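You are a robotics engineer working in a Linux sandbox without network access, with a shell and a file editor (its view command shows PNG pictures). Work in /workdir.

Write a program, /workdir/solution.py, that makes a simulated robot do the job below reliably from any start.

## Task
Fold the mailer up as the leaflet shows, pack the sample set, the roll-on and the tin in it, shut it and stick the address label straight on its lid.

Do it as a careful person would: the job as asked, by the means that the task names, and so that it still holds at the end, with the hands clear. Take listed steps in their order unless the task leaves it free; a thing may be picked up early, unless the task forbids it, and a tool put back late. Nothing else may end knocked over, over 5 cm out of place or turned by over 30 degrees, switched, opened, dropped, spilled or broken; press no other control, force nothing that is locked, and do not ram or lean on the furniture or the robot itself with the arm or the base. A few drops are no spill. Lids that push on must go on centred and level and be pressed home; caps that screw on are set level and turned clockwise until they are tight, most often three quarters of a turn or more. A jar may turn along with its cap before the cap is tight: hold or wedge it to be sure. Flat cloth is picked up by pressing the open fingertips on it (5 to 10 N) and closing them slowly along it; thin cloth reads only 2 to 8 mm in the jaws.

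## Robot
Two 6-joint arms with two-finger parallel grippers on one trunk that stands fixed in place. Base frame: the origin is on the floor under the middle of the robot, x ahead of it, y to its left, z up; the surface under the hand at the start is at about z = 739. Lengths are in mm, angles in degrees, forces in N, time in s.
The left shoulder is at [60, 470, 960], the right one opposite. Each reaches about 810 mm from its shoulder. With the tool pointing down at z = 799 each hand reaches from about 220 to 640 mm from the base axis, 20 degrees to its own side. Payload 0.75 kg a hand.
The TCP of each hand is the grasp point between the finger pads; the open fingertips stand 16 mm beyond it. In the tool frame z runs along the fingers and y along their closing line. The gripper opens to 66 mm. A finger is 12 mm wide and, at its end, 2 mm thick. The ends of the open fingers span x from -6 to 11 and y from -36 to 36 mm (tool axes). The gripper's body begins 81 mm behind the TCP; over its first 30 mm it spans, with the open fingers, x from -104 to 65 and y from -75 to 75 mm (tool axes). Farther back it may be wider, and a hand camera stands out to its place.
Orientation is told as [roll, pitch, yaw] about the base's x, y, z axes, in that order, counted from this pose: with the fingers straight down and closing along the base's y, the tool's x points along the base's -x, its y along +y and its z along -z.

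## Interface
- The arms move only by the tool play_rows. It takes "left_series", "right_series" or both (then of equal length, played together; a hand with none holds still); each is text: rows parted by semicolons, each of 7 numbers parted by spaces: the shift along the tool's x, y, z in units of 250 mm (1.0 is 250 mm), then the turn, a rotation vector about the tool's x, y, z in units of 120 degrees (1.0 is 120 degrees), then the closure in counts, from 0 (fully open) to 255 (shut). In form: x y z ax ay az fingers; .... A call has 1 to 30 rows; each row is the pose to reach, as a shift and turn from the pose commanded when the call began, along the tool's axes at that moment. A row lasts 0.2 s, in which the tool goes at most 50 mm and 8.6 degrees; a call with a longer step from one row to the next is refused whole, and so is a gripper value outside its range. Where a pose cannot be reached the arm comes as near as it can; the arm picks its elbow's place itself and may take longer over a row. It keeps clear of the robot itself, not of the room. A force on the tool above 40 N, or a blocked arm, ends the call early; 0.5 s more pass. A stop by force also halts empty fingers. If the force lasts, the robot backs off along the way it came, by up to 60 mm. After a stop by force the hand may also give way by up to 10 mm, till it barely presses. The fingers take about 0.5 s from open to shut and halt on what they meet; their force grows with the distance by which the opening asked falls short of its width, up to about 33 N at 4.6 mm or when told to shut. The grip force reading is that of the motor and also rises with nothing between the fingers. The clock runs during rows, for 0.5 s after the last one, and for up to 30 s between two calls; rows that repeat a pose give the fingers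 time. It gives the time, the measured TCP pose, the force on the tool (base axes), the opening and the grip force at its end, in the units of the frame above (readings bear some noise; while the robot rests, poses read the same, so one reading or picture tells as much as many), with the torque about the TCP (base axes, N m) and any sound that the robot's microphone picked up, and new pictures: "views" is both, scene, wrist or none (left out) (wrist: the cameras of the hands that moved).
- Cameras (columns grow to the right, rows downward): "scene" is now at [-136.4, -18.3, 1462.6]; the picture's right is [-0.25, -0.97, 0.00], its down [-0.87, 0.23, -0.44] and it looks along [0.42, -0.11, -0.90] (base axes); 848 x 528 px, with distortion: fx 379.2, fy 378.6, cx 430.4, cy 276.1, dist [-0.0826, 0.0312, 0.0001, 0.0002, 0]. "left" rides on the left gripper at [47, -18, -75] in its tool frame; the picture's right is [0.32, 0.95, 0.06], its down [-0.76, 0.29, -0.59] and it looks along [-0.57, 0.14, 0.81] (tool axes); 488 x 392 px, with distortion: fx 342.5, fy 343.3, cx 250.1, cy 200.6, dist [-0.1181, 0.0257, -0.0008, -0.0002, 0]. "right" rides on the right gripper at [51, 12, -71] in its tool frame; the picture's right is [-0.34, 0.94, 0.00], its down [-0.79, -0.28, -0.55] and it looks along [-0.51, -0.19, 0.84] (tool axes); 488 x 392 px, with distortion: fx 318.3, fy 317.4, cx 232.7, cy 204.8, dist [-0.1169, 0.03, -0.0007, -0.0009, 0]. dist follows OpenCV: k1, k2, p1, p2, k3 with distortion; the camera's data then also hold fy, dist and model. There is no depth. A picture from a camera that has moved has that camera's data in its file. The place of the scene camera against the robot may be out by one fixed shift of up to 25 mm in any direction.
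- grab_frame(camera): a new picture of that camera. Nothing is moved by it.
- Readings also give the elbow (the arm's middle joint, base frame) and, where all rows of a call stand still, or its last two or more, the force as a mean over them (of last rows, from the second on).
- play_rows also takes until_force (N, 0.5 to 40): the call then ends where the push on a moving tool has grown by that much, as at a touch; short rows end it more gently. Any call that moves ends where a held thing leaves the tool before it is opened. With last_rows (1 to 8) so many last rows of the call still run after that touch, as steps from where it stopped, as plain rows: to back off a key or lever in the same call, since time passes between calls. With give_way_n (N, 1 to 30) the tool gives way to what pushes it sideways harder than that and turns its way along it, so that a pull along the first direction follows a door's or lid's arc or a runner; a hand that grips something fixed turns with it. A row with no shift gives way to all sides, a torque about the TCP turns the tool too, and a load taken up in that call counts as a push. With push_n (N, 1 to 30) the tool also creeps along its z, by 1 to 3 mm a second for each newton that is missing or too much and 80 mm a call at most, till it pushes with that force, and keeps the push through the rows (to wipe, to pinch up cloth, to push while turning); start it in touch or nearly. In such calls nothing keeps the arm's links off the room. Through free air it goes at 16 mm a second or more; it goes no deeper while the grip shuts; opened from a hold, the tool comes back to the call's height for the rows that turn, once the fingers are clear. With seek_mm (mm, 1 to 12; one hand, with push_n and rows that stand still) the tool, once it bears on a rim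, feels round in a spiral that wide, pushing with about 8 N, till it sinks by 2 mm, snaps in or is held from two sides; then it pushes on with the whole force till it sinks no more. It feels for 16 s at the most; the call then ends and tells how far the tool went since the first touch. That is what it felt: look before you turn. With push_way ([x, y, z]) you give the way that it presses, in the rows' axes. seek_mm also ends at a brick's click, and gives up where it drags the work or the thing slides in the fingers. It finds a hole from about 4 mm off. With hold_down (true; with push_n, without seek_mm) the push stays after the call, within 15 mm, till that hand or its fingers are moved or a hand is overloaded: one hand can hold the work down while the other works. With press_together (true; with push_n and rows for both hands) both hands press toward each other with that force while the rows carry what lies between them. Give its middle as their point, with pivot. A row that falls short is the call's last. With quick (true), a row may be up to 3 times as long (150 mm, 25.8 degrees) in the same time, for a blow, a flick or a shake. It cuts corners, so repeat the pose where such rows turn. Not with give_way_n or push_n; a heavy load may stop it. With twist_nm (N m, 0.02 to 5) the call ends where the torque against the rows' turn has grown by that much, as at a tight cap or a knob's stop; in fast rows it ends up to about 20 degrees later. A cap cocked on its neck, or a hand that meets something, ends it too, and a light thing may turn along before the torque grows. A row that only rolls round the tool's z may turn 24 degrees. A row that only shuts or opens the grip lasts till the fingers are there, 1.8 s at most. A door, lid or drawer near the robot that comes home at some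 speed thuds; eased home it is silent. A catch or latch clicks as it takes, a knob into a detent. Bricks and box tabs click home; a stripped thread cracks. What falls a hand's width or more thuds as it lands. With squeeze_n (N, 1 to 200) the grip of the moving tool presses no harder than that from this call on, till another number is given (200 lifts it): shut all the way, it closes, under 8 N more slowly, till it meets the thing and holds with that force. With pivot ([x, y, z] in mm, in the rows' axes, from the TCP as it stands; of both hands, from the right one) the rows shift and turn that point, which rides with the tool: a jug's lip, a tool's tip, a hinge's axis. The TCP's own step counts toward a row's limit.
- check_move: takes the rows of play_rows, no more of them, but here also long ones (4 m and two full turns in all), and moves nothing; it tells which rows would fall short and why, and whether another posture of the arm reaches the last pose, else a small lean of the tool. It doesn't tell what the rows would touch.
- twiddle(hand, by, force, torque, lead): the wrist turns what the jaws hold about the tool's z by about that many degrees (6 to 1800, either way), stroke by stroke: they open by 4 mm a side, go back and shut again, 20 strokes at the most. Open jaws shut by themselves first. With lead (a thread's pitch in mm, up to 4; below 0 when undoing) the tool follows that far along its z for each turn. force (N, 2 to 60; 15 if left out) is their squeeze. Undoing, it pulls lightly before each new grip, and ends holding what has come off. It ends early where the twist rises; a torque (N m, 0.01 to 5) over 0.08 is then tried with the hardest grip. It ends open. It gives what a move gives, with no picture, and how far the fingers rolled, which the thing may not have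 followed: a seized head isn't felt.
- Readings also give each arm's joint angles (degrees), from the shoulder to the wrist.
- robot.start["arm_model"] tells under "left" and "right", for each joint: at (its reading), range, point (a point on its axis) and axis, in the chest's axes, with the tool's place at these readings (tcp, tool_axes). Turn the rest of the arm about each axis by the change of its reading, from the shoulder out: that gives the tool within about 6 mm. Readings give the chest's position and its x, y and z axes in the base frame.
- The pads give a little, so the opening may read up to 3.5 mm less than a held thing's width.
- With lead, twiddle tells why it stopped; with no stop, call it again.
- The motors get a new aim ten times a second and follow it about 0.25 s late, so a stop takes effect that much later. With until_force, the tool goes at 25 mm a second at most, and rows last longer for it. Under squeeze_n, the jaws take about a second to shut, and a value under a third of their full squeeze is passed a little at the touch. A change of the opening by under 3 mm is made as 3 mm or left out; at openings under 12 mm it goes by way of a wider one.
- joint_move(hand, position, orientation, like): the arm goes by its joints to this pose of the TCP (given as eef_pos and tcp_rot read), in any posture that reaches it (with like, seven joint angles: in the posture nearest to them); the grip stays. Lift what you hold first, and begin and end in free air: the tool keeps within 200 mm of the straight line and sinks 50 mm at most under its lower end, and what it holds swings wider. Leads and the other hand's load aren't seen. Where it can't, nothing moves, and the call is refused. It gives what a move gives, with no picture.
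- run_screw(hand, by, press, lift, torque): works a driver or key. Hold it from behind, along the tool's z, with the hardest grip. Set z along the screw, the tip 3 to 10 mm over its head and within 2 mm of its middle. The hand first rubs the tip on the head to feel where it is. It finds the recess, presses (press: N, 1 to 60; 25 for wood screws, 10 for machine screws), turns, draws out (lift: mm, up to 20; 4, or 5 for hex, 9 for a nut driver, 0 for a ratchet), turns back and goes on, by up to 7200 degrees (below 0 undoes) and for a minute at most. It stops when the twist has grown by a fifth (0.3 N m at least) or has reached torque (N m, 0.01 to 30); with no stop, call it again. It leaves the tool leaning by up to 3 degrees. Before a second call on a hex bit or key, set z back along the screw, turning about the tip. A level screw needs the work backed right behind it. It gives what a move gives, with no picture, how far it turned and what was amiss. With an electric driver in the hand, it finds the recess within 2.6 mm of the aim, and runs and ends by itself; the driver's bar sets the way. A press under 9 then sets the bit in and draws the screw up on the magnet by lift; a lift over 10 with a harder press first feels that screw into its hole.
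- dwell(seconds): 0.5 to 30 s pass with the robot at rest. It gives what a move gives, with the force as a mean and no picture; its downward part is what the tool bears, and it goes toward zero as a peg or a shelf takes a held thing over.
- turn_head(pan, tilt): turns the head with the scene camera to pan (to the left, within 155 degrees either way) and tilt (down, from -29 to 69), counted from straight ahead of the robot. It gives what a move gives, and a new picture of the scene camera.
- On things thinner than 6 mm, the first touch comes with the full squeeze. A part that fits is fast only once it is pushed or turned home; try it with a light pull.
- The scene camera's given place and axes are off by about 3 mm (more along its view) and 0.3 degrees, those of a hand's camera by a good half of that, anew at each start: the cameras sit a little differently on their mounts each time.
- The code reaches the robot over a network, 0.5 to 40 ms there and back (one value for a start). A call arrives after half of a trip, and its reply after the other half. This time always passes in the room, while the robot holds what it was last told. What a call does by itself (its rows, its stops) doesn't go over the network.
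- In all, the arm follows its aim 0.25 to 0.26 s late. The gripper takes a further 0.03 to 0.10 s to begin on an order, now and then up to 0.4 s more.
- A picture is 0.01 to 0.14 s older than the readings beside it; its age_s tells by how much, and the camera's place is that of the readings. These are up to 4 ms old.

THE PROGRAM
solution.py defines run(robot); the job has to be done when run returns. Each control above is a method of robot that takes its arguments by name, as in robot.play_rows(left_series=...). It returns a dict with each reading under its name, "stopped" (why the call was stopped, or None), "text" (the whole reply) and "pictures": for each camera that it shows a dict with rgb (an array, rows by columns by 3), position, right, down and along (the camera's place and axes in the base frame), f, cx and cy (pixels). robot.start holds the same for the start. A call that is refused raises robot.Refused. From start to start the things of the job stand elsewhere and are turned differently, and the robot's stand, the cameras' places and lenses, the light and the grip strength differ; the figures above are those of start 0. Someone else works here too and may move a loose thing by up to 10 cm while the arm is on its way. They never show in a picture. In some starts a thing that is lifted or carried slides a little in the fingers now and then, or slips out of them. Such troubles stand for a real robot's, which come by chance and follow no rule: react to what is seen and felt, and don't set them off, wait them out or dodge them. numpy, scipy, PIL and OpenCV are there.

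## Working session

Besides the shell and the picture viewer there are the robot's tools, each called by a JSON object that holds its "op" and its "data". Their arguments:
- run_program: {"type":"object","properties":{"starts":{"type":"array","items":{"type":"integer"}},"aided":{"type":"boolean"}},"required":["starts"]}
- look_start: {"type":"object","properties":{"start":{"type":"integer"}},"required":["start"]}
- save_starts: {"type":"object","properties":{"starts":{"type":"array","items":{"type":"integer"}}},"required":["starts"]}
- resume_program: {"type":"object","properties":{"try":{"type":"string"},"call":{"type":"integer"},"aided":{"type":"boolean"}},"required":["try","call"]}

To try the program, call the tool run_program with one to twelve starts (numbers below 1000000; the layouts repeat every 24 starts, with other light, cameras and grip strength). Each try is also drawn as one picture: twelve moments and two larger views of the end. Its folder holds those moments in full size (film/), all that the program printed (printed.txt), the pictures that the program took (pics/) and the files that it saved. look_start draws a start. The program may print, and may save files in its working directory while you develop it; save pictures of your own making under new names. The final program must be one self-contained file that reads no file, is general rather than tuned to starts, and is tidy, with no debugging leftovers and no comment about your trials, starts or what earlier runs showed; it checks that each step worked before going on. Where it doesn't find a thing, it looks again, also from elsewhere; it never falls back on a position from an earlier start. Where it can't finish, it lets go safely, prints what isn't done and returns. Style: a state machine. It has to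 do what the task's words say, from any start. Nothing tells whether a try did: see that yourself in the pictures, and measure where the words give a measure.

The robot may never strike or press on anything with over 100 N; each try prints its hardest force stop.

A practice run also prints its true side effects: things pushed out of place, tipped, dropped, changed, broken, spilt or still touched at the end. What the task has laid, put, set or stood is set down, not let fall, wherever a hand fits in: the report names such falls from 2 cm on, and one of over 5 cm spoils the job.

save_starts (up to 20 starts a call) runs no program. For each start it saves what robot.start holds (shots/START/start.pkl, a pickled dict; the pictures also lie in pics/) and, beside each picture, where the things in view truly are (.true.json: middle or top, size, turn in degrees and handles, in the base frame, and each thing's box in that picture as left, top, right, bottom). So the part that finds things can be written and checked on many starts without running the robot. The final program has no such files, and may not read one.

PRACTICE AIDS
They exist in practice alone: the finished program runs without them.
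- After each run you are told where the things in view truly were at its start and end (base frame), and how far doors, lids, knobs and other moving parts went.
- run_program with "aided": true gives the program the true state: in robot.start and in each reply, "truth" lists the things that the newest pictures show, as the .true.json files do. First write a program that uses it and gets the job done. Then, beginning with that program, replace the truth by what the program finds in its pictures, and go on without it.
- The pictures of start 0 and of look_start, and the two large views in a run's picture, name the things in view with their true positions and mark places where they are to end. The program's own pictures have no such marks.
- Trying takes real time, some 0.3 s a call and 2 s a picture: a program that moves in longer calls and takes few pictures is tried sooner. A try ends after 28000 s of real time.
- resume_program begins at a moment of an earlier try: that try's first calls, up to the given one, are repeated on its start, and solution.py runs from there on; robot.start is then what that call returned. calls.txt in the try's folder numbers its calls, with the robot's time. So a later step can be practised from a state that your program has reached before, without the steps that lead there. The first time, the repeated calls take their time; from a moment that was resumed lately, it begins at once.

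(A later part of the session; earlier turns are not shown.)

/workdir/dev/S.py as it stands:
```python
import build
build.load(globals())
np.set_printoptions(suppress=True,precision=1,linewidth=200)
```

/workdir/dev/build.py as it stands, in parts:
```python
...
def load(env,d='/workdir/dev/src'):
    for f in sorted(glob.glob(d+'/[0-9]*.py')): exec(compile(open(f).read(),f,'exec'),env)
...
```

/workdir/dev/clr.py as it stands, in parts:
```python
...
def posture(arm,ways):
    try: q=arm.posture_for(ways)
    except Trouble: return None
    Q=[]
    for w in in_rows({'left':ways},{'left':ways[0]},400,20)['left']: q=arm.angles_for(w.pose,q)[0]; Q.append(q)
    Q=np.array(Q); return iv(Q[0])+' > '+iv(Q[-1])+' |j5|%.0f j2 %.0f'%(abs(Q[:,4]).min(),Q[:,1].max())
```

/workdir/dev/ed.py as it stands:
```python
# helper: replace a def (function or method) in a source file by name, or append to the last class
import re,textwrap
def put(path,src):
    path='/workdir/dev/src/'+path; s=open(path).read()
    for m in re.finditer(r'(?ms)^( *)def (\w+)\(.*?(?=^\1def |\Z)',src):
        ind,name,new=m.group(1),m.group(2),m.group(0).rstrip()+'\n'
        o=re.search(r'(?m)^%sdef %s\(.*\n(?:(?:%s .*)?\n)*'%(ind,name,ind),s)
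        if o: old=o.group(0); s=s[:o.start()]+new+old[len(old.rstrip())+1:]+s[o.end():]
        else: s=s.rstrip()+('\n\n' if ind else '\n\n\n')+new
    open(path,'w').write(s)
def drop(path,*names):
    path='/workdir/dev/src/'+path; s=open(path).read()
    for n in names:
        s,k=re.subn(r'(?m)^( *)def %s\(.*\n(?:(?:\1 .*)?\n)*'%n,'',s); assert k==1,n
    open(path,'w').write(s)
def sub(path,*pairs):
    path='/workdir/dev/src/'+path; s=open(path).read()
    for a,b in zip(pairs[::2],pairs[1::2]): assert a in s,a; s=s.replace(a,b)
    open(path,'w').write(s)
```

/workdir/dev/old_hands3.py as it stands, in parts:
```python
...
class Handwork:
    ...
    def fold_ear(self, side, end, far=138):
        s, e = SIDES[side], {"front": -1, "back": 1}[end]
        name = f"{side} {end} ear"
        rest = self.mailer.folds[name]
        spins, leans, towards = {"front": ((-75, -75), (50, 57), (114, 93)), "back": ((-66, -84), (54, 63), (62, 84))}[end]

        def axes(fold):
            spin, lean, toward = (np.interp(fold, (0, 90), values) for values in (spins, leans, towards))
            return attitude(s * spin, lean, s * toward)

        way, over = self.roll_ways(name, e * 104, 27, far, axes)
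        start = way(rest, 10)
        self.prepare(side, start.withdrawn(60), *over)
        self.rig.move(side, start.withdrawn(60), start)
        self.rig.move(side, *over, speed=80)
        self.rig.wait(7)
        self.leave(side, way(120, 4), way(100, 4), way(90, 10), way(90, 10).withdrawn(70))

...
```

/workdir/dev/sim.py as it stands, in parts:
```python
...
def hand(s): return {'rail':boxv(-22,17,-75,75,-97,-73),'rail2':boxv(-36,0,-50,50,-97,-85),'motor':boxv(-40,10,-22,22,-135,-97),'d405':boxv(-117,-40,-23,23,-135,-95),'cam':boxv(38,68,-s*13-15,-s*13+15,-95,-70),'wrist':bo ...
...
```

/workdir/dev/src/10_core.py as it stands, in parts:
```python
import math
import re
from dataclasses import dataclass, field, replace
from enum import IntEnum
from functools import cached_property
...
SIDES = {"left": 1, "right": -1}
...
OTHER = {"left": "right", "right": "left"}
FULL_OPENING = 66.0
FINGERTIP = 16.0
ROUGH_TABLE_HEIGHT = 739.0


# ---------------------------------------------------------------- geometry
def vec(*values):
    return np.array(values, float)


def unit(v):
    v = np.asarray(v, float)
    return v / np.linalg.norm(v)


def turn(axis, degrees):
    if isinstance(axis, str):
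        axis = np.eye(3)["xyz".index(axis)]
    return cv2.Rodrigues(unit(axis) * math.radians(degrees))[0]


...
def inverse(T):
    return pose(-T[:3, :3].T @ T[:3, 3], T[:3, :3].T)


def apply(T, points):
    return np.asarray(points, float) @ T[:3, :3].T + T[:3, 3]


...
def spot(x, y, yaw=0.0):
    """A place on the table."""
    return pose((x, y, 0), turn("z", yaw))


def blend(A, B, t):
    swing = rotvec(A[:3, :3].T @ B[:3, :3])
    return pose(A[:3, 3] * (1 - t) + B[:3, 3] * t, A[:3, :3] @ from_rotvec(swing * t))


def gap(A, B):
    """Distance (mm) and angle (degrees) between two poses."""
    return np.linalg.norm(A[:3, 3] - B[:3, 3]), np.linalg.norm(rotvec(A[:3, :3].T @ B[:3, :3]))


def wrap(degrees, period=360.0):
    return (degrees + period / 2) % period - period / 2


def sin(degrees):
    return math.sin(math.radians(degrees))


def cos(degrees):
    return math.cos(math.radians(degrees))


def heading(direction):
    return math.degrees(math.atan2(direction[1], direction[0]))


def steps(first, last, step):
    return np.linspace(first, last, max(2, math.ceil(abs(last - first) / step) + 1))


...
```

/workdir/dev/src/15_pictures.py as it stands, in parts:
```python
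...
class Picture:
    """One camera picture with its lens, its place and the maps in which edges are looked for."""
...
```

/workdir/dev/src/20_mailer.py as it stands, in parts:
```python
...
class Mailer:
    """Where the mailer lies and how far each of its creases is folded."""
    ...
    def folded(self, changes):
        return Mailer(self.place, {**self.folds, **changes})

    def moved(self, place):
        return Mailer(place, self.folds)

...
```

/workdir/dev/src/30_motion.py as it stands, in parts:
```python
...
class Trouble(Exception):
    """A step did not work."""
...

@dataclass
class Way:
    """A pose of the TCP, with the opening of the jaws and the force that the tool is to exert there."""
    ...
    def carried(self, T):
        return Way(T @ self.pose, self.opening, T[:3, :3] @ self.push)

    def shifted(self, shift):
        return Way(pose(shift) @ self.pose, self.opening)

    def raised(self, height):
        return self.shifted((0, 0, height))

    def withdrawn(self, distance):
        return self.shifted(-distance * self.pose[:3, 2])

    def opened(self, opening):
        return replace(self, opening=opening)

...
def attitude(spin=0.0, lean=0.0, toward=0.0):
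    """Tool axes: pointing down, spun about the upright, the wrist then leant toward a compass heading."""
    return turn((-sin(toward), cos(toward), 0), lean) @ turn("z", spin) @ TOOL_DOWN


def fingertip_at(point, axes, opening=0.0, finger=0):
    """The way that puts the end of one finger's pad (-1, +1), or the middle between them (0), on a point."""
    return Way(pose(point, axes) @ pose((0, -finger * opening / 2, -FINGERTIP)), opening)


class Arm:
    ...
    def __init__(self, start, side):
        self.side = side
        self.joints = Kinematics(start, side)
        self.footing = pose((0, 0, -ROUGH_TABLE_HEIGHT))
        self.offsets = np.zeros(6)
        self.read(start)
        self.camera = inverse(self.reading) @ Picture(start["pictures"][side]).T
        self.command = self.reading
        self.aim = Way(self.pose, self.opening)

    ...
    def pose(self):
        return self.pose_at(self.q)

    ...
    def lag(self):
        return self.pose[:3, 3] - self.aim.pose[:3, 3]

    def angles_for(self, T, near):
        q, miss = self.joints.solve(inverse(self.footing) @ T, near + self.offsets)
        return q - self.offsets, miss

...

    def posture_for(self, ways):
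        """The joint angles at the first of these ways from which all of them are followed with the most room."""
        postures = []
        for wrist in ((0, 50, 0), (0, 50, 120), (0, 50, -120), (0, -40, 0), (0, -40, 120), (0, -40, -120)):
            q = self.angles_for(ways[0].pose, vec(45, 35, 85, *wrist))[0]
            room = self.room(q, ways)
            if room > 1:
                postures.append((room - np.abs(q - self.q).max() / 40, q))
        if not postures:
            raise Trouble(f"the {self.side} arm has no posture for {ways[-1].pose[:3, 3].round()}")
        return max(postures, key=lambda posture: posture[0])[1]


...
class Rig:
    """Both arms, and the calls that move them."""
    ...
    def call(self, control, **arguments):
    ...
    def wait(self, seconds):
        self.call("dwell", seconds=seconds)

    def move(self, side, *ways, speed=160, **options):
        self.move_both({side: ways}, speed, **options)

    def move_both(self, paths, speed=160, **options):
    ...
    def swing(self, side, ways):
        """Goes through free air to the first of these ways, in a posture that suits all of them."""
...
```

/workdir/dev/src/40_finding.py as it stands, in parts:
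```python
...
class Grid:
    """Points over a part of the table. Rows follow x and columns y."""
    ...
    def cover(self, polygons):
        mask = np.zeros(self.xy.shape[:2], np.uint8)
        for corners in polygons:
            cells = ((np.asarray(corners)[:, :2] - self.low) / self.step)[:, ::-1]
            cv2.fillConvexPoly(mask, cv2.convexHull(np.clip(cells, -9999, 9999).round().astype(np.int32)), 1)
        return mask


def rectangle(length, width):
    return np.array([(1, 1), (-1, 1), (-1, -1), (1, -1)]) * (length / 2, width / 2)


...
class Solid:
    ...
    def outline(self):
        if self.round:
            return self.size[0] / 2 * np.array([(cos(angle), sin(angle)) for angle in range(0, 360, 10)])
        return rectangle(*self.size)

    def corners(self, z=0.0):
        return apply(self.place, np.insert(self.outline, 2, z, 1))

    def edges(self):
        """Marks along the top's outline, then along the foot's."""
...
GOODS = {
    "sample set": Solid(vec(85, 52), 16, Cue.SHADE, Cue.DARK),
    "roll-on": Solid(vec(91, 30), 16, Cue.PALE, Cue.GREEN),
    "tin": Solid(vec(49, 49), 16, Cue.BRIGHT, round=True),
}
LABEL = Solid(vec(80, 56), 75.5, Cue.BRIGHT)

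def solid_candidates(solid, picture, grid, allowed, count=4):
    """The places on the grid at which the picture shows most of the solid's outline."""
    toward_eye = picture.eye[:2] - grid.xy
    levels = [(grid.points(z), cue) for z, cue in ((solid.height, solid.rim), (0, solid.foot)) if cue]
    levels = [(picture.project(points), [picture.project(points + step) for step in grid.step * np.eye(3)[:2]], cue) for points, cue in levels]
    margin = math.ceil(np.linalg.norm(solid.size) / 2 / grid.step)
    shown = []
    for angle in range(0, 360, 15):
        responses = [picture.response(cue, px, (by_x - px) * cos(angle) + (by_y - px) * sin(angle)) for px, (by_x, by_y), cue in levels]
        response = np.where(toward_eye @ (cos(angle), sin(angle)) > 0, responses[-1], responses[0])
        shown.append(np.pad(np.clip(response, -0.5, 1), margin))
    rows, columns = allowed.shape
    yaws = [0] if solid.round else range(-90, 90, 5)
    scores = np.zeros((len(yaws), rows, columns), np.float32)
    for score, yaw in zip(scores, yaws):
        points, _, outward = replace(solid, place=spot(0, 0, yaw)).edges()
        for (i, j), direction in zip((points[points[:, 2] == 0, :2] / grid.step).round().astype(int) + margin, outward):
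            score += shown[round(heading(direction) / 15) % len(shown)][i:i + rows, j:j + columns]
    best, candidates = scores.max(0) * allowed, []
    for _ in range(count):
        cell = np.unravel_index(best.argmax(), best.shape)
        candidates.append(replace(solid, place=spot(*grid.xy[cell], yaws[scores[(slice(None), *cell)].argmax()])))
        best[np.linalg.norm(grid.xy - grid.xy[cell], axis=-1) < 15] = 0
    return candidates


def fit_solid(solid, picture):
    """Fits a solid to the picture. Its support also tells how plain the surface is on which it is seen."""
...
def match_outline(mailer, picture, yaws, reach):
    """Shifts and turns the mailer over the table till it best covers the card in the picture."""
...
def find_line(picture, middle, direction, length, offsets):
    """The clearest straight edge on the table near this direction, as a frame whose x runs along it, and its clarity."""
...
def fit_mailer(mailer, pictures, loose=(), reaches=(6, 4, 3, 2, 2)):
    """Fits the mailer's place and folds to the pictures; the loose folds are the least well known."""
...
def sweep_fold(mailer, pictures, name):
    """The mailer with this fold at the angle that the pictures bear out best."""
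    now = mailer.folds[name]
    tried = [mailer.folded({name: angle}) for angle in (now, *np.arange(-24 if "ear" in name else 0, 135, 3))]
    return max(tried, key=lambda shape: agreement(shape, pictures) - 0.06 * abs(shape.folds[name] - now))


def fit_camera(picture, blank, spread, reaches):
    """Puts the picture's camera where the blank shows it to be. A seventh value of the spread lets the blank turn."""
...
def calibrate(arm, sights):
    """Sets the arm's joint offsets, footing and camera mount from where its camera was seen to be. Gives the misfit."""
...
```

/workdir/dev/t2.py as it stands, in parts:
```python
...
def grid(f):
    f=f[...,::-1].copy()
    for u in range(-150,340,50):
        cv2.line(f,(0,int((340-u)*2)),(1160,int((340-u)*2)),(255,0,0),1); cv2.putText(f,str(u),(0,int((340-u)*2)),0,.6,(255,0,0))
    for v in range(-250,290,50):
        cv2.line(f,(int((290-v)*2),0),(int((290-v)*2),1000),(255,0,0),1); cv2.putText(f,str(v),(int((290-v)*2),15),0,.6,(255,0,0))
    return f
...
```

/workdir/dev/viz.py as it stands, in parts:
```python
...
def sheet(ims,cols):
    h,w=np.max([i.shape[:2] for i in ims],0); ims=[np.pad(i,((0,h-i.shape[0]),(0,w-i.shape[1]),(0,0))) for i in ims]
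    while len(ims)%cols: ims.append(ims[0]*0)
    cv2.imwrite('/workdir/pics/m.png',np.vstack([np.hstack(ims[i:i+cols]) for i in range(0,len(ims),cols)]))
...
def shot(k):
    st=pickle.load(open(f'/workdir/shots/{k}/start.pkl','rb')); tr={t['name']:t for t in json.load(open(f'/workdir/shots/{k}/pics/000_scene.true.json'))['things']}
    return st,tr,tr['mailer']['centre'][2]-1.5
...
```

```bash
cd /workdir/runs; for r in 047 049 050 ; do echo "=== $r"; cat ${r}_*/exp.py | cut -c1-400; done; cat 050*/out.txt | cut -c1-200; cd ../dev; python3 -c "
from viz import *
print([shot(k)[1]['mailer']['size'] for k in range(12)]); st=shot(0)[0]; print(st['arm_model']['left']['range']); print([(n,t) for n,t in shot(0)[1].items() if n in ('tin','roll-on','sample set','address label')]); print(list(shot(0)[1]))"
```

```text
=== 047
rig=resume(robot,'046_start0',304); H=Handwork(rig,TrueEyes(rig)); O=H.eyes.observe
a=rig.arms['right']; l=rig.arms['left']
Z=lambda a:print(' tip',iv(apply(inverse(H.mailer.place)@a.pose,(0,0,16))),end='')
w=Way(l.pose); rig.move('left',w.pushing((0,0,-6)),w.shifted((-34,39,0)).pushing((-2,2,-6)),speed=40); O()
H.hold_wall_top('right'); Z(a); H.let_up('left'); O(); H.twist_wing('left'); O(); H.hold_wall_top('left'); Z(l); H.let_up('right'); O(); H.eyes.snap('left'); H.twist_wing('right'); O(); H.twist_tuck('right'); O()
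rig.split=3; rig.after=looker(rig,H,['lid','tuck flap'],('left','scene')); H.shut_lid('right'); rig.split=0; H.let_up('left'); O(); rig.wait(10); O()
=== 049
rig=resume(robot,'047_start0',365); H=Handwork(rig,TrueEyes(rig)); O=H.eyes.observe
a=rig.arms['right']; l=rig.arms['left']
t=rig.truth['address label']; L=pose(vec(*t['centre'])-(0,0,rig.tz),turn('z',t['yaw']+90))
def S():
    H.eyes.snap('right'); H.eyes.snap('left'); t=rig.truth['address label']; print(' LABEL',t['centre'],t['yaw']+90,t['tilt'],t['size'],t['foot_top_z'],end='')
def g(x,z,lean,o): return fingertip_at((x,0,z),attitude(-90,lean,180),o).carried(L)
w=fingertip_at((-40,150,30),attitude(0,55,90),66).carried(L)
try: rig.swing('left',[w.raised(100),w]); rig.move('left',w)
except Trouble as e: print(e)
P=[g(-55,60,65,24),g(-55,3,65,24),g(-29,0,65,24)]
rig.swing('right',P); rig.move('right',*P,speed=80); S()
rig.move('right',g(-29,0,65,12),g(-29,0,65,6),g(-29,0,65,0),g(-29,0,65,0)); S()
rig.move('right',g(-39,3,65,0),speed=30); S()
rig.move('right',g(-49,20,65,0),speed=30); S()
rig.move('right',g(-55,70,65,0),speed=50); S()
=== 050
rig=resume(robot,'049_start0',382); H=Handwork(rig,TrueEyes(rig)); O=H.eyes.observe
a=rig.arms['right']; l=rig.arms['left']
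def S():
    H.eyes.snap('right'); H.eyes.snap('left'); t=rig.truth['address label']; print(' LABEL',t['centre'],t['yaw']+90,t['tilt'],t['size'],t['foot_top_z'],end='')
def g(u,z,lean,o): return H.tip((u,-15,z),attitude(-90,lean,180),o)
def p(u,z,o=0): return H.tip((u,-15,z),attitude(-90,30,90),o)
P=[g(-20,150,62,0),g(-20,115,62,0)]
qs(a,P+[g(-28,78,62,0),g(-60,85,62,10)],seed=(-80,60,-110))
H.prepare('left',p(25,150),p(25,72)); rig.move('left',p(25,72).withdrawn(90))
rig.move('right',*P); S()
rig.move('right',g(-21,104,62,0),g(-23,98,62,0),speed=30); S()
rig.move('right',g(-26,88,62,0),g(-28,79,62,0),speed=30); S()
rig.move('left',p(25,84),p(25,76),p(25,73),p(25,73).pushing((0,0,-5)),speed=80); S()
rig.move('right',g(-28,80,62,6),g(-28,82,62,14),g(-28,82,62,14)); S()
rig.move('right',g(-38,82,62,14),speed=20); S()
rig.move('right',g(-55,84,62,14),speed=20); S()
rig.move('left',p(25,72).withdrawn(60)); S()
right 79,34,95,-73,62,-146  79,38,95,-75,61,-141  80,43,95,-77,61,-136  84,41,97,-74,63,-135

384 601s prepare:52 (364 -7 0 y1.0 t0) fw:89 bw:91 lid:91 tf:88 low:90 lwt:84 liw:96 lfe:90 lbe:90 llw:89 row:90 rwt:94 riw:86 rfe:90 rbe:90 rlw:89 q 22,-4,118,-148,-59,96
385 603s <module>:10  [L lag -3,-1,0 F -3,3,0 o0]
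386 606s <module>:11  [R lag -2,-2,-2 F 0,-2,3 o0] LABEL [365.0, -24.0, 838.0] 2.0 34 [56.0, 80.0, 0.0] [815.0, 860.0]
389 608s <module>:12  [R lag 0,-1,-2 F -1,-3,2 o0] LABEL [367.0, -23.0, 827.0] 2.0 20 [56.0, 80.0, 0.0] [813.0, 842.0]
392 609s <module>:13  [R lag 0,0,0 F 0,-3,2 o0] LABEL [364.0, -22.0, 819.0] 2.0 3 [56.0, 80.0, 0.0] [811.0, 826.0]
395 611s <module>:14  [L lag 0,0,5 F -2,4,12 o0] LABEL [364.0, -22.0, 818.0] 2.0 1 [56.0, 80.0, 0.0] [811.0, 825.0]
398 612s <module>:15  [R lag 1,1,2 F 1,5,-5 o15] LABEL [363.0, -22.0, 817.0] 2.0 2 [56.0, 80.0, 0.0] [810.0, 823.0]
401 613s <module>:16  [R lag 0,-1,-1 F 1,5,-4 o15] LABEL [362.0, -22.0, 812.0] 2.0 2 [56.0, 80.0, 0.0] [809.0, 814.0]
404 614s <module>:17  {'right hand out of reach, approached as far as the arm can': "row 2 (row 2: the arm would meet the robot's body; short by 5.0 mm and 0.0 degrees)"} [R lag 0,0,0 F 1,5,-2 o15]Tra
  File "solution.py", line 8, in run
    try: exec(compile('from harness import *\n'+src,'exp','exec'),env)
         ~~~~^^^^^^^^^^^^^^^^^^^^^^^^^^^^^^^^^^^^^^^^^^^^^^^^^^^^^^^^^
  File "exp", line 17, in <module>
  File "/workdir/dev/src/30_motion.py", line 175, in move
    self.move_both({side: ways}, speed, **options)
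    ~~~~~~~~~~~~~~^^^^^^^^^^^^^^^^^^^^^^^^^^^^^^^^
  File "/workdir/dev/harness.py", line 50, in move_both
    try: super().move_both(paths,*a,**k)
         ~~~~~~~~~~~~~~~~~^^^^^^^^^^^^^^
  File "/workdir/dev/src/30_motion.py", line 182, in move_both
    done = self.play({side: ways[:30] for side, ways in rows.items()}, options)
  File "/workdir/dev/src/30_motion.py", line 207, in play
    raise Trouble(f"the move was stopped: {stopped}")
S.Trouble: the move was stopped: right hand out of reach, approached as far as the arm can
[[196.0, 118.0, 3.0], [196.0, 118.0, 3.0], [196.0, 118.0, 3.0], [196.0, 118.0, 3.0], [196.0, 118.0, 3.0], [196.0, 118.0, 3.0], [196.0, 118.0, 3.0], [196.0, 118.0, 3.0], [196.0, 118.0, 3.0], [196.0, 118.0, 3.0], [196.0, 118.0, 3.0], [196.0, 118.0, 3.0]]
[[-175.0, 175.0], [-104.0, 70.0], [0.0, 0.0], [2.0, 178.0], [-175.0, 175.0], [-105.0, 126.0], [-175.0, 175.0]]
[('sample set', {'name': 'sample set', 'centre': [464.0, 198.0, 747.0], 'size': [85.0, 52.0, 16.0], 'yaw': 57.0, 'tilt': 0, 'foot_top_z': [739.0, 755.0], 'box': [250, 191, 295, 222]}), ('roll-on', {'name': 'roll-on', 'centre': [317.0, 266.0, 748.0], 'size': [87.0, 29.0, 17.0], 'yaw': -45.0, 'tilt': 0, 'foot_top_z': [739.0, 756.0], 'box': [225, 248, 265, 288]}), ('tin', {'name': 'tin', 'centre': [563.0, 298.0, 747.0], 'size': [48.0, 48.0, 15.0], 'yaw': 45.0, 'tilt': 0, 'foot_top_z': [739.0, 754.0], 'box': [218, 173, 241, 192]}), ('address label', {'name': 'address label', 'centre': [395.0, -345.0, 815.0], 'size': [56.0, 80.0, 0.0], 'yaw': -109.0, 'tilt': 0, 'foot_top_z': [814.0, 815.0], 'box': [499, 148, 525, 178]})]
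['mailer', 'sample set', 'mailer inside', 'roll-on', 'tin', 'address label', 'mailer left inner wall', 'mailer left wall top', 'mailer back wall', 'mailer right back ear', 'mailer right outer wall', 'mailer left outer wall', 'mailer right wall top', 'mailer front wall', 'mailer lid', 'mailer left back ear']
```

```bash
cd /workdir/runs; for r in 044 045 ; do echo "=== $r"; cat ${r}_*/exp.py | cut -c1-400; cat ${r}_*/out.txt | cut -c1-170 | head -24; done; echo; cat 041*/out.txt | cut -c1-150|head -14; echo; cat 037*/exp.py;  cat 037*/out.txt | cut -c1-170|head -30; cd ../dev; python3 - <<'EOF'
from viz import *
ims=[]
for k in (0,7,9):
    d=pickle.load(open(sorted(glob.glob(f'../runs/052_start{k}/k_*scene.pkl'))[0],'rb')); ims.append(cv2.resize(np.array(d['pic']['rgb'])[20:185,340:600,::-1],None,fx=2.6,fy=2.6,interpolation=cv2.INTER_CUBIC))
sheet(ims,2)
EOF
```

```text
=== 044
rig=resume(robot,'041_start0',274); H=Handwork(rig,TrueEyes(rig)); O=H.eyes.observe
S=looker(rig,H,['right outer wall','right wall top','right inner wall'],('right',))
a=rig.arms['right']; l=rig.arms['left']
Z=lambda a:print(' tip',iv(apply(inverse(H.mailer.place)@a.pose,(0,0,16))),end='')
f=lambda u,z,o,r=-12:H.tip((u,-99.8,z),attitude(180)@turn('y',r),o,1)
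rig.move('right',f(-28,60,16),f(-33,40,26),f(-33,12,36),speed=50); S(); Z(a)
rig.move('right',f(-33,13,20),f(-33,15,9),speed=15); S(); Z(a)
rig.move('right',f(-33,15,9).opened(0),squeeze_n=4); S(); Z(a); O()
w=H.tip((20,-96,78),attitude(-140,68,93))
H.prepare('left',w)
rig.move('left',w.withdrawn(200).raised(40),w.withdrawn(60).raised(15),w.raised(5)); S()
for F in (0,4,8,12,18): rig.move('left',w.pushing((0,0,-F))); S(); Z(l)
H.eyes.snap('left')
rig.wait(6); S(); O()
rig.move('right',Way(a.pose,24),squeeze_n=200); S()
H.leave('right',a.aim.raised(100))
H.leave('left',w.raised(8),w.withdrawn(60).raised(15),w.withdrawn(200).raised(40)); O()
for i in range(3): rig.wait(20); O()

276 443s <module>:7 (400 -33 0 y-1.0 t0) fw:88 bw:86 lid:-1 low:90 lwt:84 liw:96 lfe:90 lbe:90 llw:-4 row:88 rwt:64 riw:92 rfe:90 rbe:90 rlw:1 [R lag 7,3,2 F -5,-5,3 o36]
278 446s <module>:8 (399 -35 3 y0.0 t2) bw:87 row:90 rwt:72 riw:108 (left tool) [R lag 6,0,0 F 1,2,-1 o8] -> 90 72 108 tip -27,-94,15
280 447s <module>:9 (395 -39 1 y0.0 t1) fw:87 rwt:71 riw:109 [R lag 1,-3,2 F -4,-4,2 o9] -> 90 71 109 tip -32,-98,17
283 449s prepare:52 (394 -39 1 y0.0 t1) llw:-1 q 13,4,130,-97,-64,-4
284 453s <module>:12 (405 -47 0 y-5.0 t1) bw:83 lid:-6 [L lag 28,18,4 F -4,16,7 o0] -> 90 71 109
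286 453s <module>:13 (406 -47 0 y-5.0 t1) fw:88 [L lag 29,16,8 F -4,13,8 o0] -> 90 71 109 tip 50,-80,86
288 454s <module>:13 (403 -45 0 y-4.0 t1) lid:-5 [L lag 20,17,-9 F 3,2,2 o0] -> 90 71 109 tip 40,-79,69
290 455s <module>:13 (400 -43 0 y-3.0 t0) bw:84 lid:-3 [L lag 11,14,-20 F 3,0,3 o0] -> 90 71 109 tip 31,-81,58
292 456s <module>:13 (396 -41 0 y-2.0 t0) lid:-2 [L lag 3,14,-32 F 2,0,1 o0] -> 90 71 109 tip 23,-82,45
294 456s <module>:13 (395 -40 0 y-1.0 t0) bw:85 [L lag -8,14,-46 F 2,-2,2 o0] -> 90 71 109 tip 12,-82,30
297 463s <module>:15 bw:86 -> 90 71 109
300 464s <module>:16 lid:-1 rwt:69 [R lag -1,-1,0 F 4,5,-3 o24] -> 90 69 109
302 466s leave:56  [R lag 1,0,-2 F 5,4,0 o24]
303 470s leave:56  [L lag 2,2,0 F 4,-2,-1 o0]
305 490s <module>:19 
307 511s <module>:19 
309 532s <module>:19 
=== 045
rig=resume(robot,'044_start0',303); H=Handwork(rig,TrueEyes(rig)); O=H.eyes.observe
H.hold_wall_top('right'); O(); H.eyes.snap('right'); H.roll_flap('left','left lid wing',178,47); O(); H.hold_wall_top('left'); H.let_up('right'); O(); H.eyes.snap('left'); H.roll_flap('right','right lid wing',178,47); O(); H.twist_tuck('right'); O()
rig.split=3; rig.after=looker(rig,H,['lid','tuck flap'],('left','scene')); H.shut_lid('right'); rig.split=0; H.let_up('left'); O(); rig.wait(10); O()

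305 472s prepare:52 (395 -40 0 y-1.0 t0) fw:88 bw:86 lid:-1 low:90 lwt:84 liw:96 lfe:90 lbe:90 llw:-1 row:90 rwt:69 riw:109 rfe:90 rbe:90 rlw:1 q 10,-5,121,-140,-65,84
306 475s touch_down:65 riw:108 [R lag 1,1,-1 F -1,-1,14 o30]
307 476s touch_down:67 rwt:67 riw:66 [R lag 0,0,0 F 0,0,26 o30]
310 480s prepare:52 (396 -40 0 y-1.0 t0) rwt:72 q 17,13,107,52,81,-70
311 482s roll_flap:296 rwt:73 [L lag -1,-3,0 F 2,-1,2 o0]
312 487s roll_flap:297 (390 -37 0 y3.0 t0) bw:91 lid:7 llw:16 rwt:74 rlw:-1 [L lag 3,2,1 F -4,7,3 o20]
313 496s roll_flap:298 (389 -37 0 y3.0 t0)
314 498s leave:56 (376 -31 0 y10.0 t0) lid:1 llw:13 rwt:72 riw:65 [L lag 0,2,-3 F 5,-3,-3 o60]
316 500s prepare:52  q 25,-4,121,37,49,-77
317 503s touch_down:65 llw:12 rwt:71 [L lag 3,1,3 F -1,3,10 o30]
318 504s touch_down:67 rwt:70 [L lag -1,3,-3 F -2,0,19 o30]
319 506s leave:56 (374 -31 2 y9.0 t1) bw:87 lid:10 llw:13 rfe:86 [R lag -1,-1,1 F 5,2,-1 o30]
322 511s prepare:52 rwt:46 q 7,14,105,45,92,-77
323 513s roll_flap:296 row:52 rbe:85 [R lag -1,2,4 F 8,2,-1 o0]
324 518s roll_flap:297 (359 -42 11 y-2.0 t7) bw:90 lid:5 riw:66 rbe:87 rlw:14 [R lag 8,-6,3 F -4,-10,4 o21]
325 527s roll_flap:298 (362 -41 12 y-1.0 t7) bw:89 lid:7 rwt:47 rbe:86 rlw:19
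326 530s leave:56 (349 -47 7 y-7.0 t4) bw:91 lid:2 rlw:7 [R lag 0,0,-1 F 5,1,-2 o63]
328 534s prepare:52  q -6,1,135,-101,-76,44
329 540s twist_tuck:310 (359 -42 2 y-2.0 t1) lid:13 tf:88 [R lag 4,-2,3 F -2,-4,7 o2]
330 546s twist_tuck:311 (359 -42 1 y-2.0 t1)
331 551s leave:56 (357 -43 0 y-3.0 t0) lid:1 tf:51 rwt:46 rlw:4 [R lag 0,-1,0 F -4,2,2 o30]
333 553s prepare:52 bw:90 q 6,-6,125,-133,-64,79
334 555s shut_lid:339 rbe:87 [R lag 0,2,0 F -5,-3,0 o41]

 tip -32,92,56
254 423s <module>:8 (400 -40 0 y0.0 t0) fw:88 bw:85 low:90 lwt:96 liw:55 lfe:90 lbe:90 llw:-1 row:90 rwt:74 riw:105 rfe:90 rbe:90 rlw:1 [L lag -1,-2,4
256 425s <module>:9 (400 -39 1 y0.0 t0) lwt:72 liw:108 llw:-3 riw:106 [L lag -1,-2,2 F 6,-10,-2 o8] -> 90 72 108 tip -10,94,18
258 426s <module>:10 (400 -39 1 y0.0 t1) [L lag -1,-1,0 F 6,-9,-4 o8] -> 90 72 108 tip -10,94,18
260 427s <module>:11 (400 -35 7 y0.0 t4) bw:86 lwt:80 liw:99 [L lag -1,1,0 F -1,2,-4 o14] -> 90 80 99 tip -10,94,35
262 428s <module>:12 (401 -36 7 y0.0 t4) bw:87 lwt:81 llw:-5 {'heard': 'click, click'} [L lag 0,0,0 F 5,-6,0 o9] -> 90 81 99 tip -9,96,35
264 429s <module>:13 (398 -36 1 y0.0 t1) llw:-7 rwt:70 riw:109 [L lag -3,1,-12 F 2,-5,3 o9] -> 90 81 99 tip -13,97,23
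266 430s <module>:13 (397 -36 0 y0.0 t0) llw:-6 rwt:69 riw:110 [L lag -1,0,-2 F 1,-2,22 o8] -> 90 81 99 tip -13,97,20
268 431s <module>:13  [L lag 0,0,-2 F 3,-4,29 o9] -> 90 81 99 tip -13,97,18
270 437s <module>:14 lwt:84 liw:97 llw:-5 rwt:68 riw:111 -> 90 84 97
272 438s <module>:15 (399 -36 3 y0.0 t2) bw:86 liw:96 llw:-4 rwt:70 riw:110 [L lag 2,-4,6 F 0,-1,-2 o31] -> 90 84 96
274 441s leave:56 (398 -36 3 y0.0 t2) lid:-2 [L lag 1,-1,1 F 6,-5,0 o31]
276 442s <module>:17 (401 -33 0 y0.0 t0) lid:-1 row:78 rwt:47 riw:72 [R lag 5,0,2 F 5,5,-2 o30]
277 444s leave:56 (400 -25 0 y0.0 t0) llw:-1 row:52 rwt:46 riw:66 [R lag -1,-5,-1 F 5,3,0 o30]

rig=resume(robot,'036_start0',194); H=Handwork(rig,TrueEyes(rig)); O=H.eyes.observe
S=looker(rig,H,['right outer wall','right wall top','right inner wall','front wall'])
a=rig.arms['right']; l=rig.arms['left']
rig.move('right',Way(a.pose),Way(a.pose),squeeze_n=12); S()
for i in range(2): rig.move('right',Way(a.pose).pushing((0,0,-30)),speed=40); S()
rig.move('right',Way(a.pose).pushing((0,0,-8)),squeeze_n=200); rig.wait(1); S(); print(apply(inverse(H.mailer.place)@a.pose,(0,0,16)))
rig.move('right',Way(a.pose).pushing((0,0,-8)),squeeze_n=12); S()
rig.move('right',Way(a.pose).pushing((0,0,-30)),speed=40); S()
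rig.move('right',Way(a.pose).pushing((0,0,-8)),squeeze_n=8); S()
w=l.aim.raised(0); H.leave('left',w.opened(30),w.opened(40).withdrawn(90)); O(); S()
w=H.tip((-80,80,58),attitude(90,25,120))
H.prepare('left',w); rig.move('left',w.raised(80),w,w.shifted((14,0,0))); S(); rig.move('left',w.shifted((14,0,0)).pushing((4,0,0))); S(); H.leave('left',w,w.raised(80)); O(); S()
w=H.tip((20,-98,80),attitude(-140,68,93))
H.prepare('left',w)
rig.move('left',w.withdrawn(200).raised(40),w.withdrawn(60).raised(15),w.raised(5)); S()
for F in (0,4,8,12,18): rig.move('left',w.pushing((0,0,-F))); S()
O()

196 322s <module>:5 (397 98 5 y-1.0 t3) fw:86 bw:90 low:2 lwt:7 liw:14 lfe:-21 lbe:8 row:90 rwt:68 riw:112 rfe:90 rbe:90 rlw:1 [R lag 2,1,10 F 6,6,-6 o9] -> 90 68 112 86
198 323s <module>:6 (397 98 0 y-1.0 t0) low:1 lbe:7 rwt:76 riw:104 [R lag 0,-3,-11 F -2,-2,15 o9] -> 90 76 104 86
200 324s <module>:6 fw:87 rwt:80 riw:100 {'heard': 'click, click'} [R lag 0,0,-6 F 4,5,17 o9] -> 90 80 100 87
202 325s <module>:7 fw:88 [R lag 0,0,1 F -2,-5,-5 o8]
203 327s <module>:7 (397 98 1 y-1.0 t0) riw:101 -> 90 80 101 88[-28.4 -94.2  50.1]

205 328s <module>:8 lbe:8 [R lag 0,0,0 F 6,8,-4 o9] -> 90 80 101 88
207 329s <module>:9 (397 98 0 y-1.0 t0) lbe:7 [R lag -1,0,-7 F 4,7,16 o9] -> 90 80 101 88
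209 330s <module>:10 (398 99 2 y-1.0 t1) bw:91 lwt:8 lbe:8 riw:100 [R lag 1,1,0 F 3,4,-5 o9] -> 90 80 100 88
211 333s leave:56 (398 100 4 y-1.0 t1) bw:90 [L lag 2,0,5 F 4,1,-1 o40] -> 90 80 100 88
214 337s prepare:52  q 8,-15,128,23,53,85
215 339s <module>:13 low:0 [L lag -1,1,0 F -4,2,2 o0] -> 90 80 100 88
217 340s <module>:13 (400 100 5 y-3.0 t2) fw:89 [L lag 7,2,2 F -3,2,0 o0] -> 90 80 100 89
219 343s leave:56 (400 100 4 y-2.0 t2) [L lag 1,2,3 F -1,-2,-3 o0] -> 90 80 100 89
222 346s prepare:52 (399 100 4 y-2.0 t2) q -14,4,129,-115,-84,-8
223 350s <module>:16 (397 101 5 y-3.0 t5) bw:89 lid:-1 [L lag 2,1,-1 F -4,4,3 o0] -> 90 80 100 89
225 350s <module>:17  [L lag 2,0,3 F -5,4,4 o0] -> 90 80 100 89
227 351s <module>:17  [L lag 2,-1,2 F 3,-1,7 o0] -> 90 80 100 89
229 352s <module>:17  [L lag 2,0,2 F 4,-3,11 o0] -> 90 80 100 89
231 353s <module>:17  [L lag 2,0,2 F 4,0,15 o0] -> 90 80 100 89
233 353s <module>:17  [L lag 2,0,2 F 2,-2,20 o0] -> 90 80 100 89
```

View /workdir/pics/m.png

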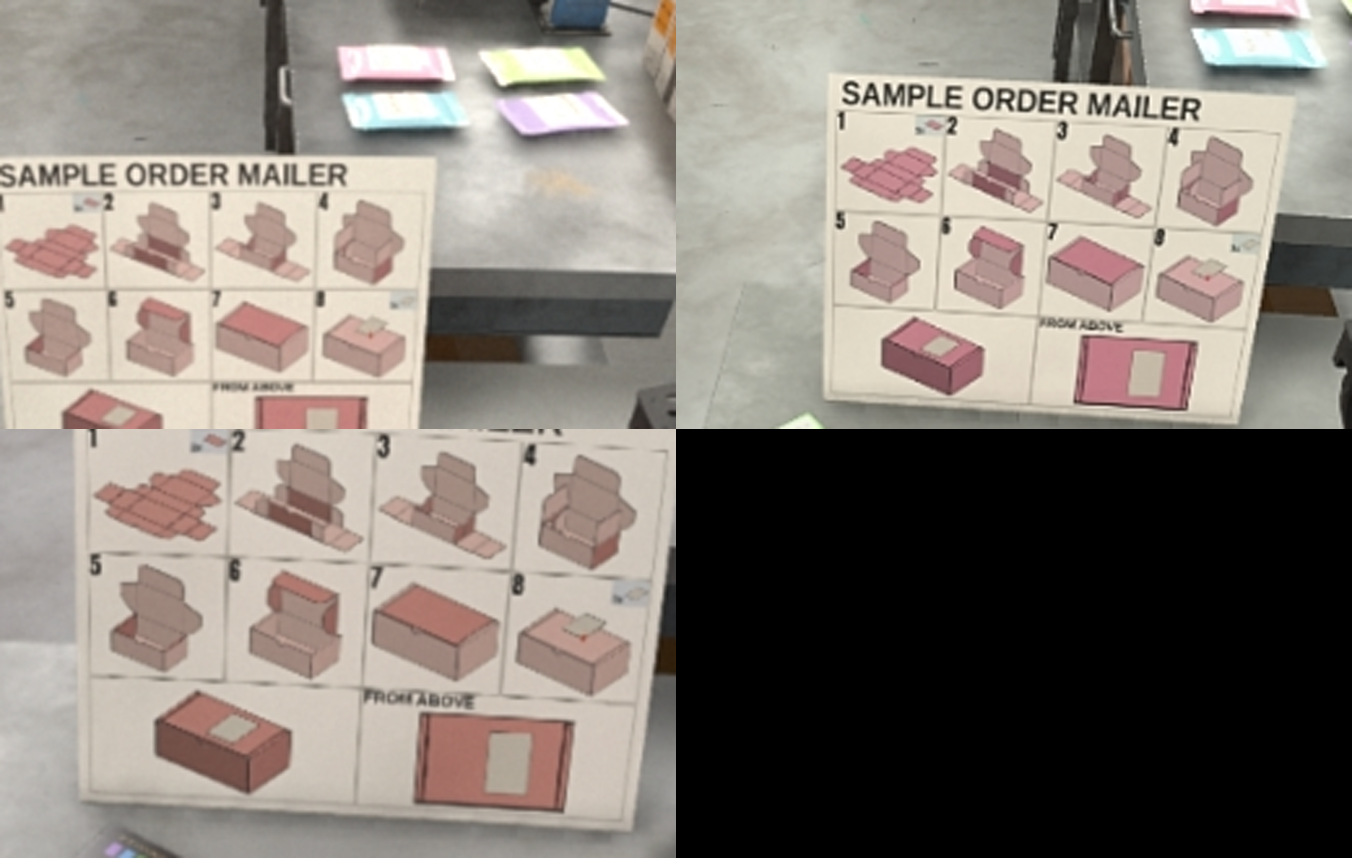

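```bash
cd /workdir/dev; cp src/60_hands.py old_hands7.py
cat > src/50_eyes.py <<'EOF'
# ---------------------------------------------------------------- keeping track of things

GOODS_AREA = Grid((190, -300), (660, 440), 2.5)
LABEL_AREA = Grid((250, -650), (700, -150), 2.5)
HEAD_POSES = ((0, 55), (-12, 60), (12, 50))
# The left hand's spin, lean and heading of lean, the point of the blank that its camera looks at, and the distance.
CALIBRATION_VIEWS = (
    (0, 28, 90, 60, 130, 300), (0, 0, 0, 120, 110, 230), (0, 52, 90, 90, 90, 270), (-45, 45, 70, 150, 100, 240),
    (-90, 50, 90, 60, 110, 240), (-90, 20, 60, 120, 110, 200), (-90, 0, 0, 60, 150, 200), (90, 25, 90, 60, 60, 260),
    (180, 25, 90, 20, 160, 220), (180, 50, 90, 40, 100, 260), (180, 25, 180, 120, 110, 240))


class Eyes:
    """What the cameras have shown of the mailer, the goods, the label and the table."""

    def __init__(self, rig):
        self.rig = rig
        self.scene = pose((0, 0, -ROUGH_TABLE_HEIGHT))
        self.mailer = Mailer(spot(320, 0))
        self.goods = {}
        self.label = self.table_edge = self.leaflet = None

    def picture(self, camera):
        arm = self.rig.arms.get(camera)
        if arm:
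            self.rig.wait(0.5)
        picture = Picture(self.rig.call("grab_frame", camera=camera)["pictures"][camera])
        picture.T = arm.pose @ arm.camera if arm else self.scene @ picture.T
        return picture

    def find_blank(self):
        """Finds the flat mailer, and by it where the scene camera is over the table."""
        for pan, tilt in HEAD_POSES:
            self.rig.call("turn_head", pan=pan, tilt=tilt)
            picture = self.picture("scene")
            given = picture.T
            blank = match_outline(Mailer(spot(320, 0)), picture, range(-60, 61, 4), 320)
            fit = fit_camera(picture, blank, [20, 20, 20, 0.25, 0.25, 0.25, 4], (8, 6, 4, 3, 2, 2))
            if fit.support > 0.5:
                self.scene = picture.T @ inverse(given) @ self.scene
                self.mailer = blank.moved(blank.place @ spot(0, 0, fit.values[6]))
                return
        raise Trouble("the flat mailer is not seen")

    def sight_blank(self, side):
        """Looks at the blank from many postures of an arm. Gives the joint angles and camera poses."""
        arm, s, sights = self.rig.arms[side], SIDES[side], []
        for spin, lean, toward, u, v, distance in CALIBRATION_VIEWS:
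            axes = attitude(s * spin, lean, s * toward)
            position = apply(self.mailer.place, (u, s * v, 0)) - axes @ (distance * vec(-sin(21), 0, cos(21)) + arm.camera[:3, 3])
            way = Way(pose(np.maximum(position, (290, -999, 116)), axes), FULL_OPENING)
            try:
                if arm.room(arm.q, [arm.aim, way]) < 5:
                    self.rig.move(side, arm.aim.raised(60))
                    self.rig.swing(side, [Way(pose((340, s * 280, 240), axes), FULL_OPENING), way])
                self.rig.move(side, way)
            except Trouble:
                continue
            picture = self.picture(side)
            picture.T = self.mailer.place @ inverse(match_outline(self.mailer, picture, range(-8, 9, 4), 48).place) @ picture.T
            for reaches in ((20, 14, 10, 6), (5, 4, 3)):
                fit = fit_camera(picture, self.mailer, [20, 20, 20, 4, 4, 4], reaches)
            if fit.support > 0.45:
                sights.append((arm.q, picture.T, fit.information))
        self.rig.move(side, Way(pose((340, s * 330, 240), arm.aim.pose[:3, :3]), FULL_OPENING))
        return sights

    def calibrate_arms(self):
        """Measures both arms against the blank, then lays the table's frame as near to the base frame as they allow."""
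        arms = self.rig.arms.values()
        for arm in arms:
            sights = self.sight_blank(arm.side)
            check(len(sights) >= 6 and calibrate(arm, sights) < 0.8, f"the {arm.side} camera's views of the blank do not agree")
        shift = spot(*-np.mean([apply(arm.footing, (350, 0, ROUGH_TABLE_HEIGHT))[:2] - (350, 0) for arm in arms], 0))
        self.scene, self.mailer = shift @ self.scene, self.mailer.moved(shift @ self.mailer.place)
        for arm in arms:
            arm.footing, arm.aim = shift @ arm.footing, arm.aim.carried(shift)
        measured = self.mailer.place
        check(gap(self.observe().place, measured)[0] < 3, "the blank has moved while the arms were measured against it")

    def search(self, solid, picture, grid, count=4):
        """The best fit of a solid within a part of the table, if it is good enough."""
        fits = [fit_solid(candidate, picture) for candidate in solid_candidates(solid, picture, grid, count)]
        best = max(fits, key=lambda fit: fit.support)
        return best.shape if best.support > 0.52 else None

    def seek(self, name, solid, grid):
        """Finds a solid with the scene camera, turning the head where the first picture does not show it."""
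        found = self.search(solid, self.picture("scene"), grid)
        for pan, tilt in HEAD_POSES[::-1] if not found else ():
            self.rig.call("turn_head", pan=pan, tilt=tilt)
            found = self.search(solid, self.picture("scene"), grid, 8) or found
        check(found, f"the {name} is not seen")
        return found

    def survey_table(self):
        self.goods = {name: self.seek(name, solid, GOODS_AREA) for name, solid in GOODS.items()}
        self.label = self.seek("label", LABEL, LABEL_AREA)
        picture = self.picture("scene")
        x, y, _ = np.concatenate([*self.mailer.corners(), *(solid.corners() for solid in self.goods.values())]).max(0)
        edge, clarity = find_line(picture, (450, 0), 0, 400, (y - 20, 500))
        self.table_edge = edge if clarity > 0.19 else spot(450, y + 10)
        foot, clarity = find_line(picture, (0, -40), -90, 300, (x - 20, 740))
        self.leaflet = foot if clarity > 0.19 else spot(x + 15, 0, -90)

    def expect(self, folds):
        self.mailer = self.mailer.folded(folds)

    def observe(self, side=None, *loose):
        """Looks at the mailer with the scene camera and one hand's. The loose folds may be at any angle."""
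        pictures = [self.picture(camera) for camera in (side, "scene") if camera]
        self.mailer = track_mailer(self.mailer, pictures, loose)
        return self.mailer

    def obstacles(self):
        """Boxes (frame, low and high corner) round the robot's deck, the leaflet, the mailer's panels and the goods."""
        boxes = {"deck": (self.rig.arms["left"].footing, (0, -600, 0), DECK_CORNER),
                 "leaflet": (self.leaflet @ pose(axes=turn("x", -20)), (-600, 0, -50), (600, 200, 400))}
        for frame, (name, panel) in zip(self.mailer.frames, PANELS.items()):
            boxes[name] = (frame, (*panel.outline.min(0), 0), (*panel.outline.max(0), CARD))
        for name, solid in self.goods.items():
            boxes[name] = (solid.place, (*-solid.size / 2, 0), (*solid.size / 2, solid.height))
        return boxes
EOF
cat > src/60_hands.py <<'EOF'
# ---------------------------------------------------------------- handwork on the mailer

CREASE_STIFFNESS = 0.024
SETTING_TIME = 8
FULL_SQUEEZE = 200


def spring_force(name, fold, rest, radius):
    """About how hard a panel pushes back, at this distance from its crease."""
    return CREASE_STIFFNESS * PANELS[name].width * np.clip(fold - rest, 0, 8 + 0.4 * fold) / radius


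def on_face(mailer, name, point, axes, gap=0.0):
    """The shut fingertips against the outer face of a panel, at a point of the blank. The axes are in the mailer's frame."""
    frame, axes = mailer.frame(name), mailer.place[:3, :3] @ axes
    bulge = np.abs(frame[:3, 2] @ axes) @ (6, 2, 0)
    return fingertip_at(apply(frame, (*point, -bulge - gap)), axes)


def astride(way, frame, gap):
    """Keeps the leading fingertip of this way where it is, and opens the jaws till the other is behind a panel."""
    axes, tip = way.pose[:3, :3], apply(way.pose, (0, 0, FINGERTIP))
    slope = axes[:, 1] @ frame[:3, 2]
    opening = np.clip((apply(inverse(frame), tip)[2] + gap) / abs(slope), 0, FULL_OPENING)
    return fingertip_at(tip, axes, opening, np.sign(slope)).pushing(way.push)


def pinching(mailer, name, point, spin, opening=0.0, skew=0.0):
    """The fingers on both faces of a panel, pointing at its crease, with their ends on a point of the blank."""
    axes = turn("z", skew) @ attitude(spin, 90, heading(PANELS[name].outward))
    return fingertip_at((*point, CARD / 2), axes, opening).carried(mailer.frame(name))


class Hands:
    """Comings, goings and holds of the hands. Ways are drawn up in the mailer's frame."""

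    def __init__(self, rig, eyes):
        self.rig = rig
        self.arms = rig.arms
        self.eyes = eyes

    @property
    def mailer(self):
        return self.eyes.mailer

    def tip(self, point, axes, opening=0.0, finger=0):
        return fingertip_at(point, axes, opening, finger).carried(self.mailer.place)

    def reaching(self, side, point, spin):
        """Tool axes for a fingertip at this point of the table: leant toward the shoulder as far as the reach asks."""
        back = self.arms[side].shoulder - point[:2]
        return attitude(spin, np.interp(np.linalg.norm(back), (540, 690), (0, 50)), heading(back))

    def station(self, side, way):
        """The same attitude at the hand's waiting place, where it has room to turn."""
        return Way(pose((350, np.clip(self.mailer.place[1, 3], -60, 60) + SIDES[side] * 280, 230), way.pose[:3, :3]), way.opening)

    def prepare(self, side, *ways):
        if self.arms[side].hold:
            self.release(side)
        self.rig.swing(side, [self.station(side, ways[0]), *ways])

    def approach(self, side, plan, *loose):
        """Takes the hand to the first way of a plan (lists of ways), looks from there and draws the plan up afresh."""
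        ways = sum(plan(), [])
        self.prepare(side, *ways)
        self.rig.move(side, ways[0])
        self.eyes.observe(side, *loose)
        check(gap(plan()[0][0].pose, ways[0].pose)[0] < 50, "the mailer is no longer as it was")
        return plan()

    def leave(self, side, *ways, looking_at=()):
        """Follows these ways, looks at the folds that are named, and goes to the hand's station."""
        if looking_at:
            self.rig.move(side, *ways)
            self.eyes.observe(side, *looking_at)
            ways = ways[-1:]
        self.rig.move(side, *ways, self.station(side, ways[-1]))

    def release(self, side):
        """Unloads a hand, opens it unless it only presses, and takes it away."""
        arm = self.arms[side]
        hold, arm.hold = arm.hold, None
        way = Way(arm.pose, arm.aim.opening)
        free = way if hold == Hold.PRESS else way.opened(max(way.opening, arm.opening + 16))
        self.rig.move(side, way, free, squeeze_n=FULL_SQUEEZE)
        clear = np.clip(200 - way.pose[2, 3], 0, 110)
        self.leave(side, free.raised(clear) if way.pose[2, 2] < -0.75 else free.withdrawn(0.8 * clear))

    def hold_down(self, side, point, axes, force, opening=0.0):
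        way = self.tip(point, axes, opening)
        self.prepare(side, way.raised(110), way)
        self.touch_down({side: way}, force)
        self.arms[side].hold = Hold.PRESS

    def touch_down(self, ways, force):
        """Sets the fingertips down and presses from where they have come to rest."""
        self.rig.move_both({side: [*map(way.raised, (110, 12, 4, 1.5)), way.raised(1.5).pushing((0, 0, -5))] for side, way in ways.items()})
        self.rig.move_both({side: [Way(self.arms[side].pose, way.opening).pushing((0, 0, -force))] for side, way in ways.items()})

    def drag(self, sides, start, goal):
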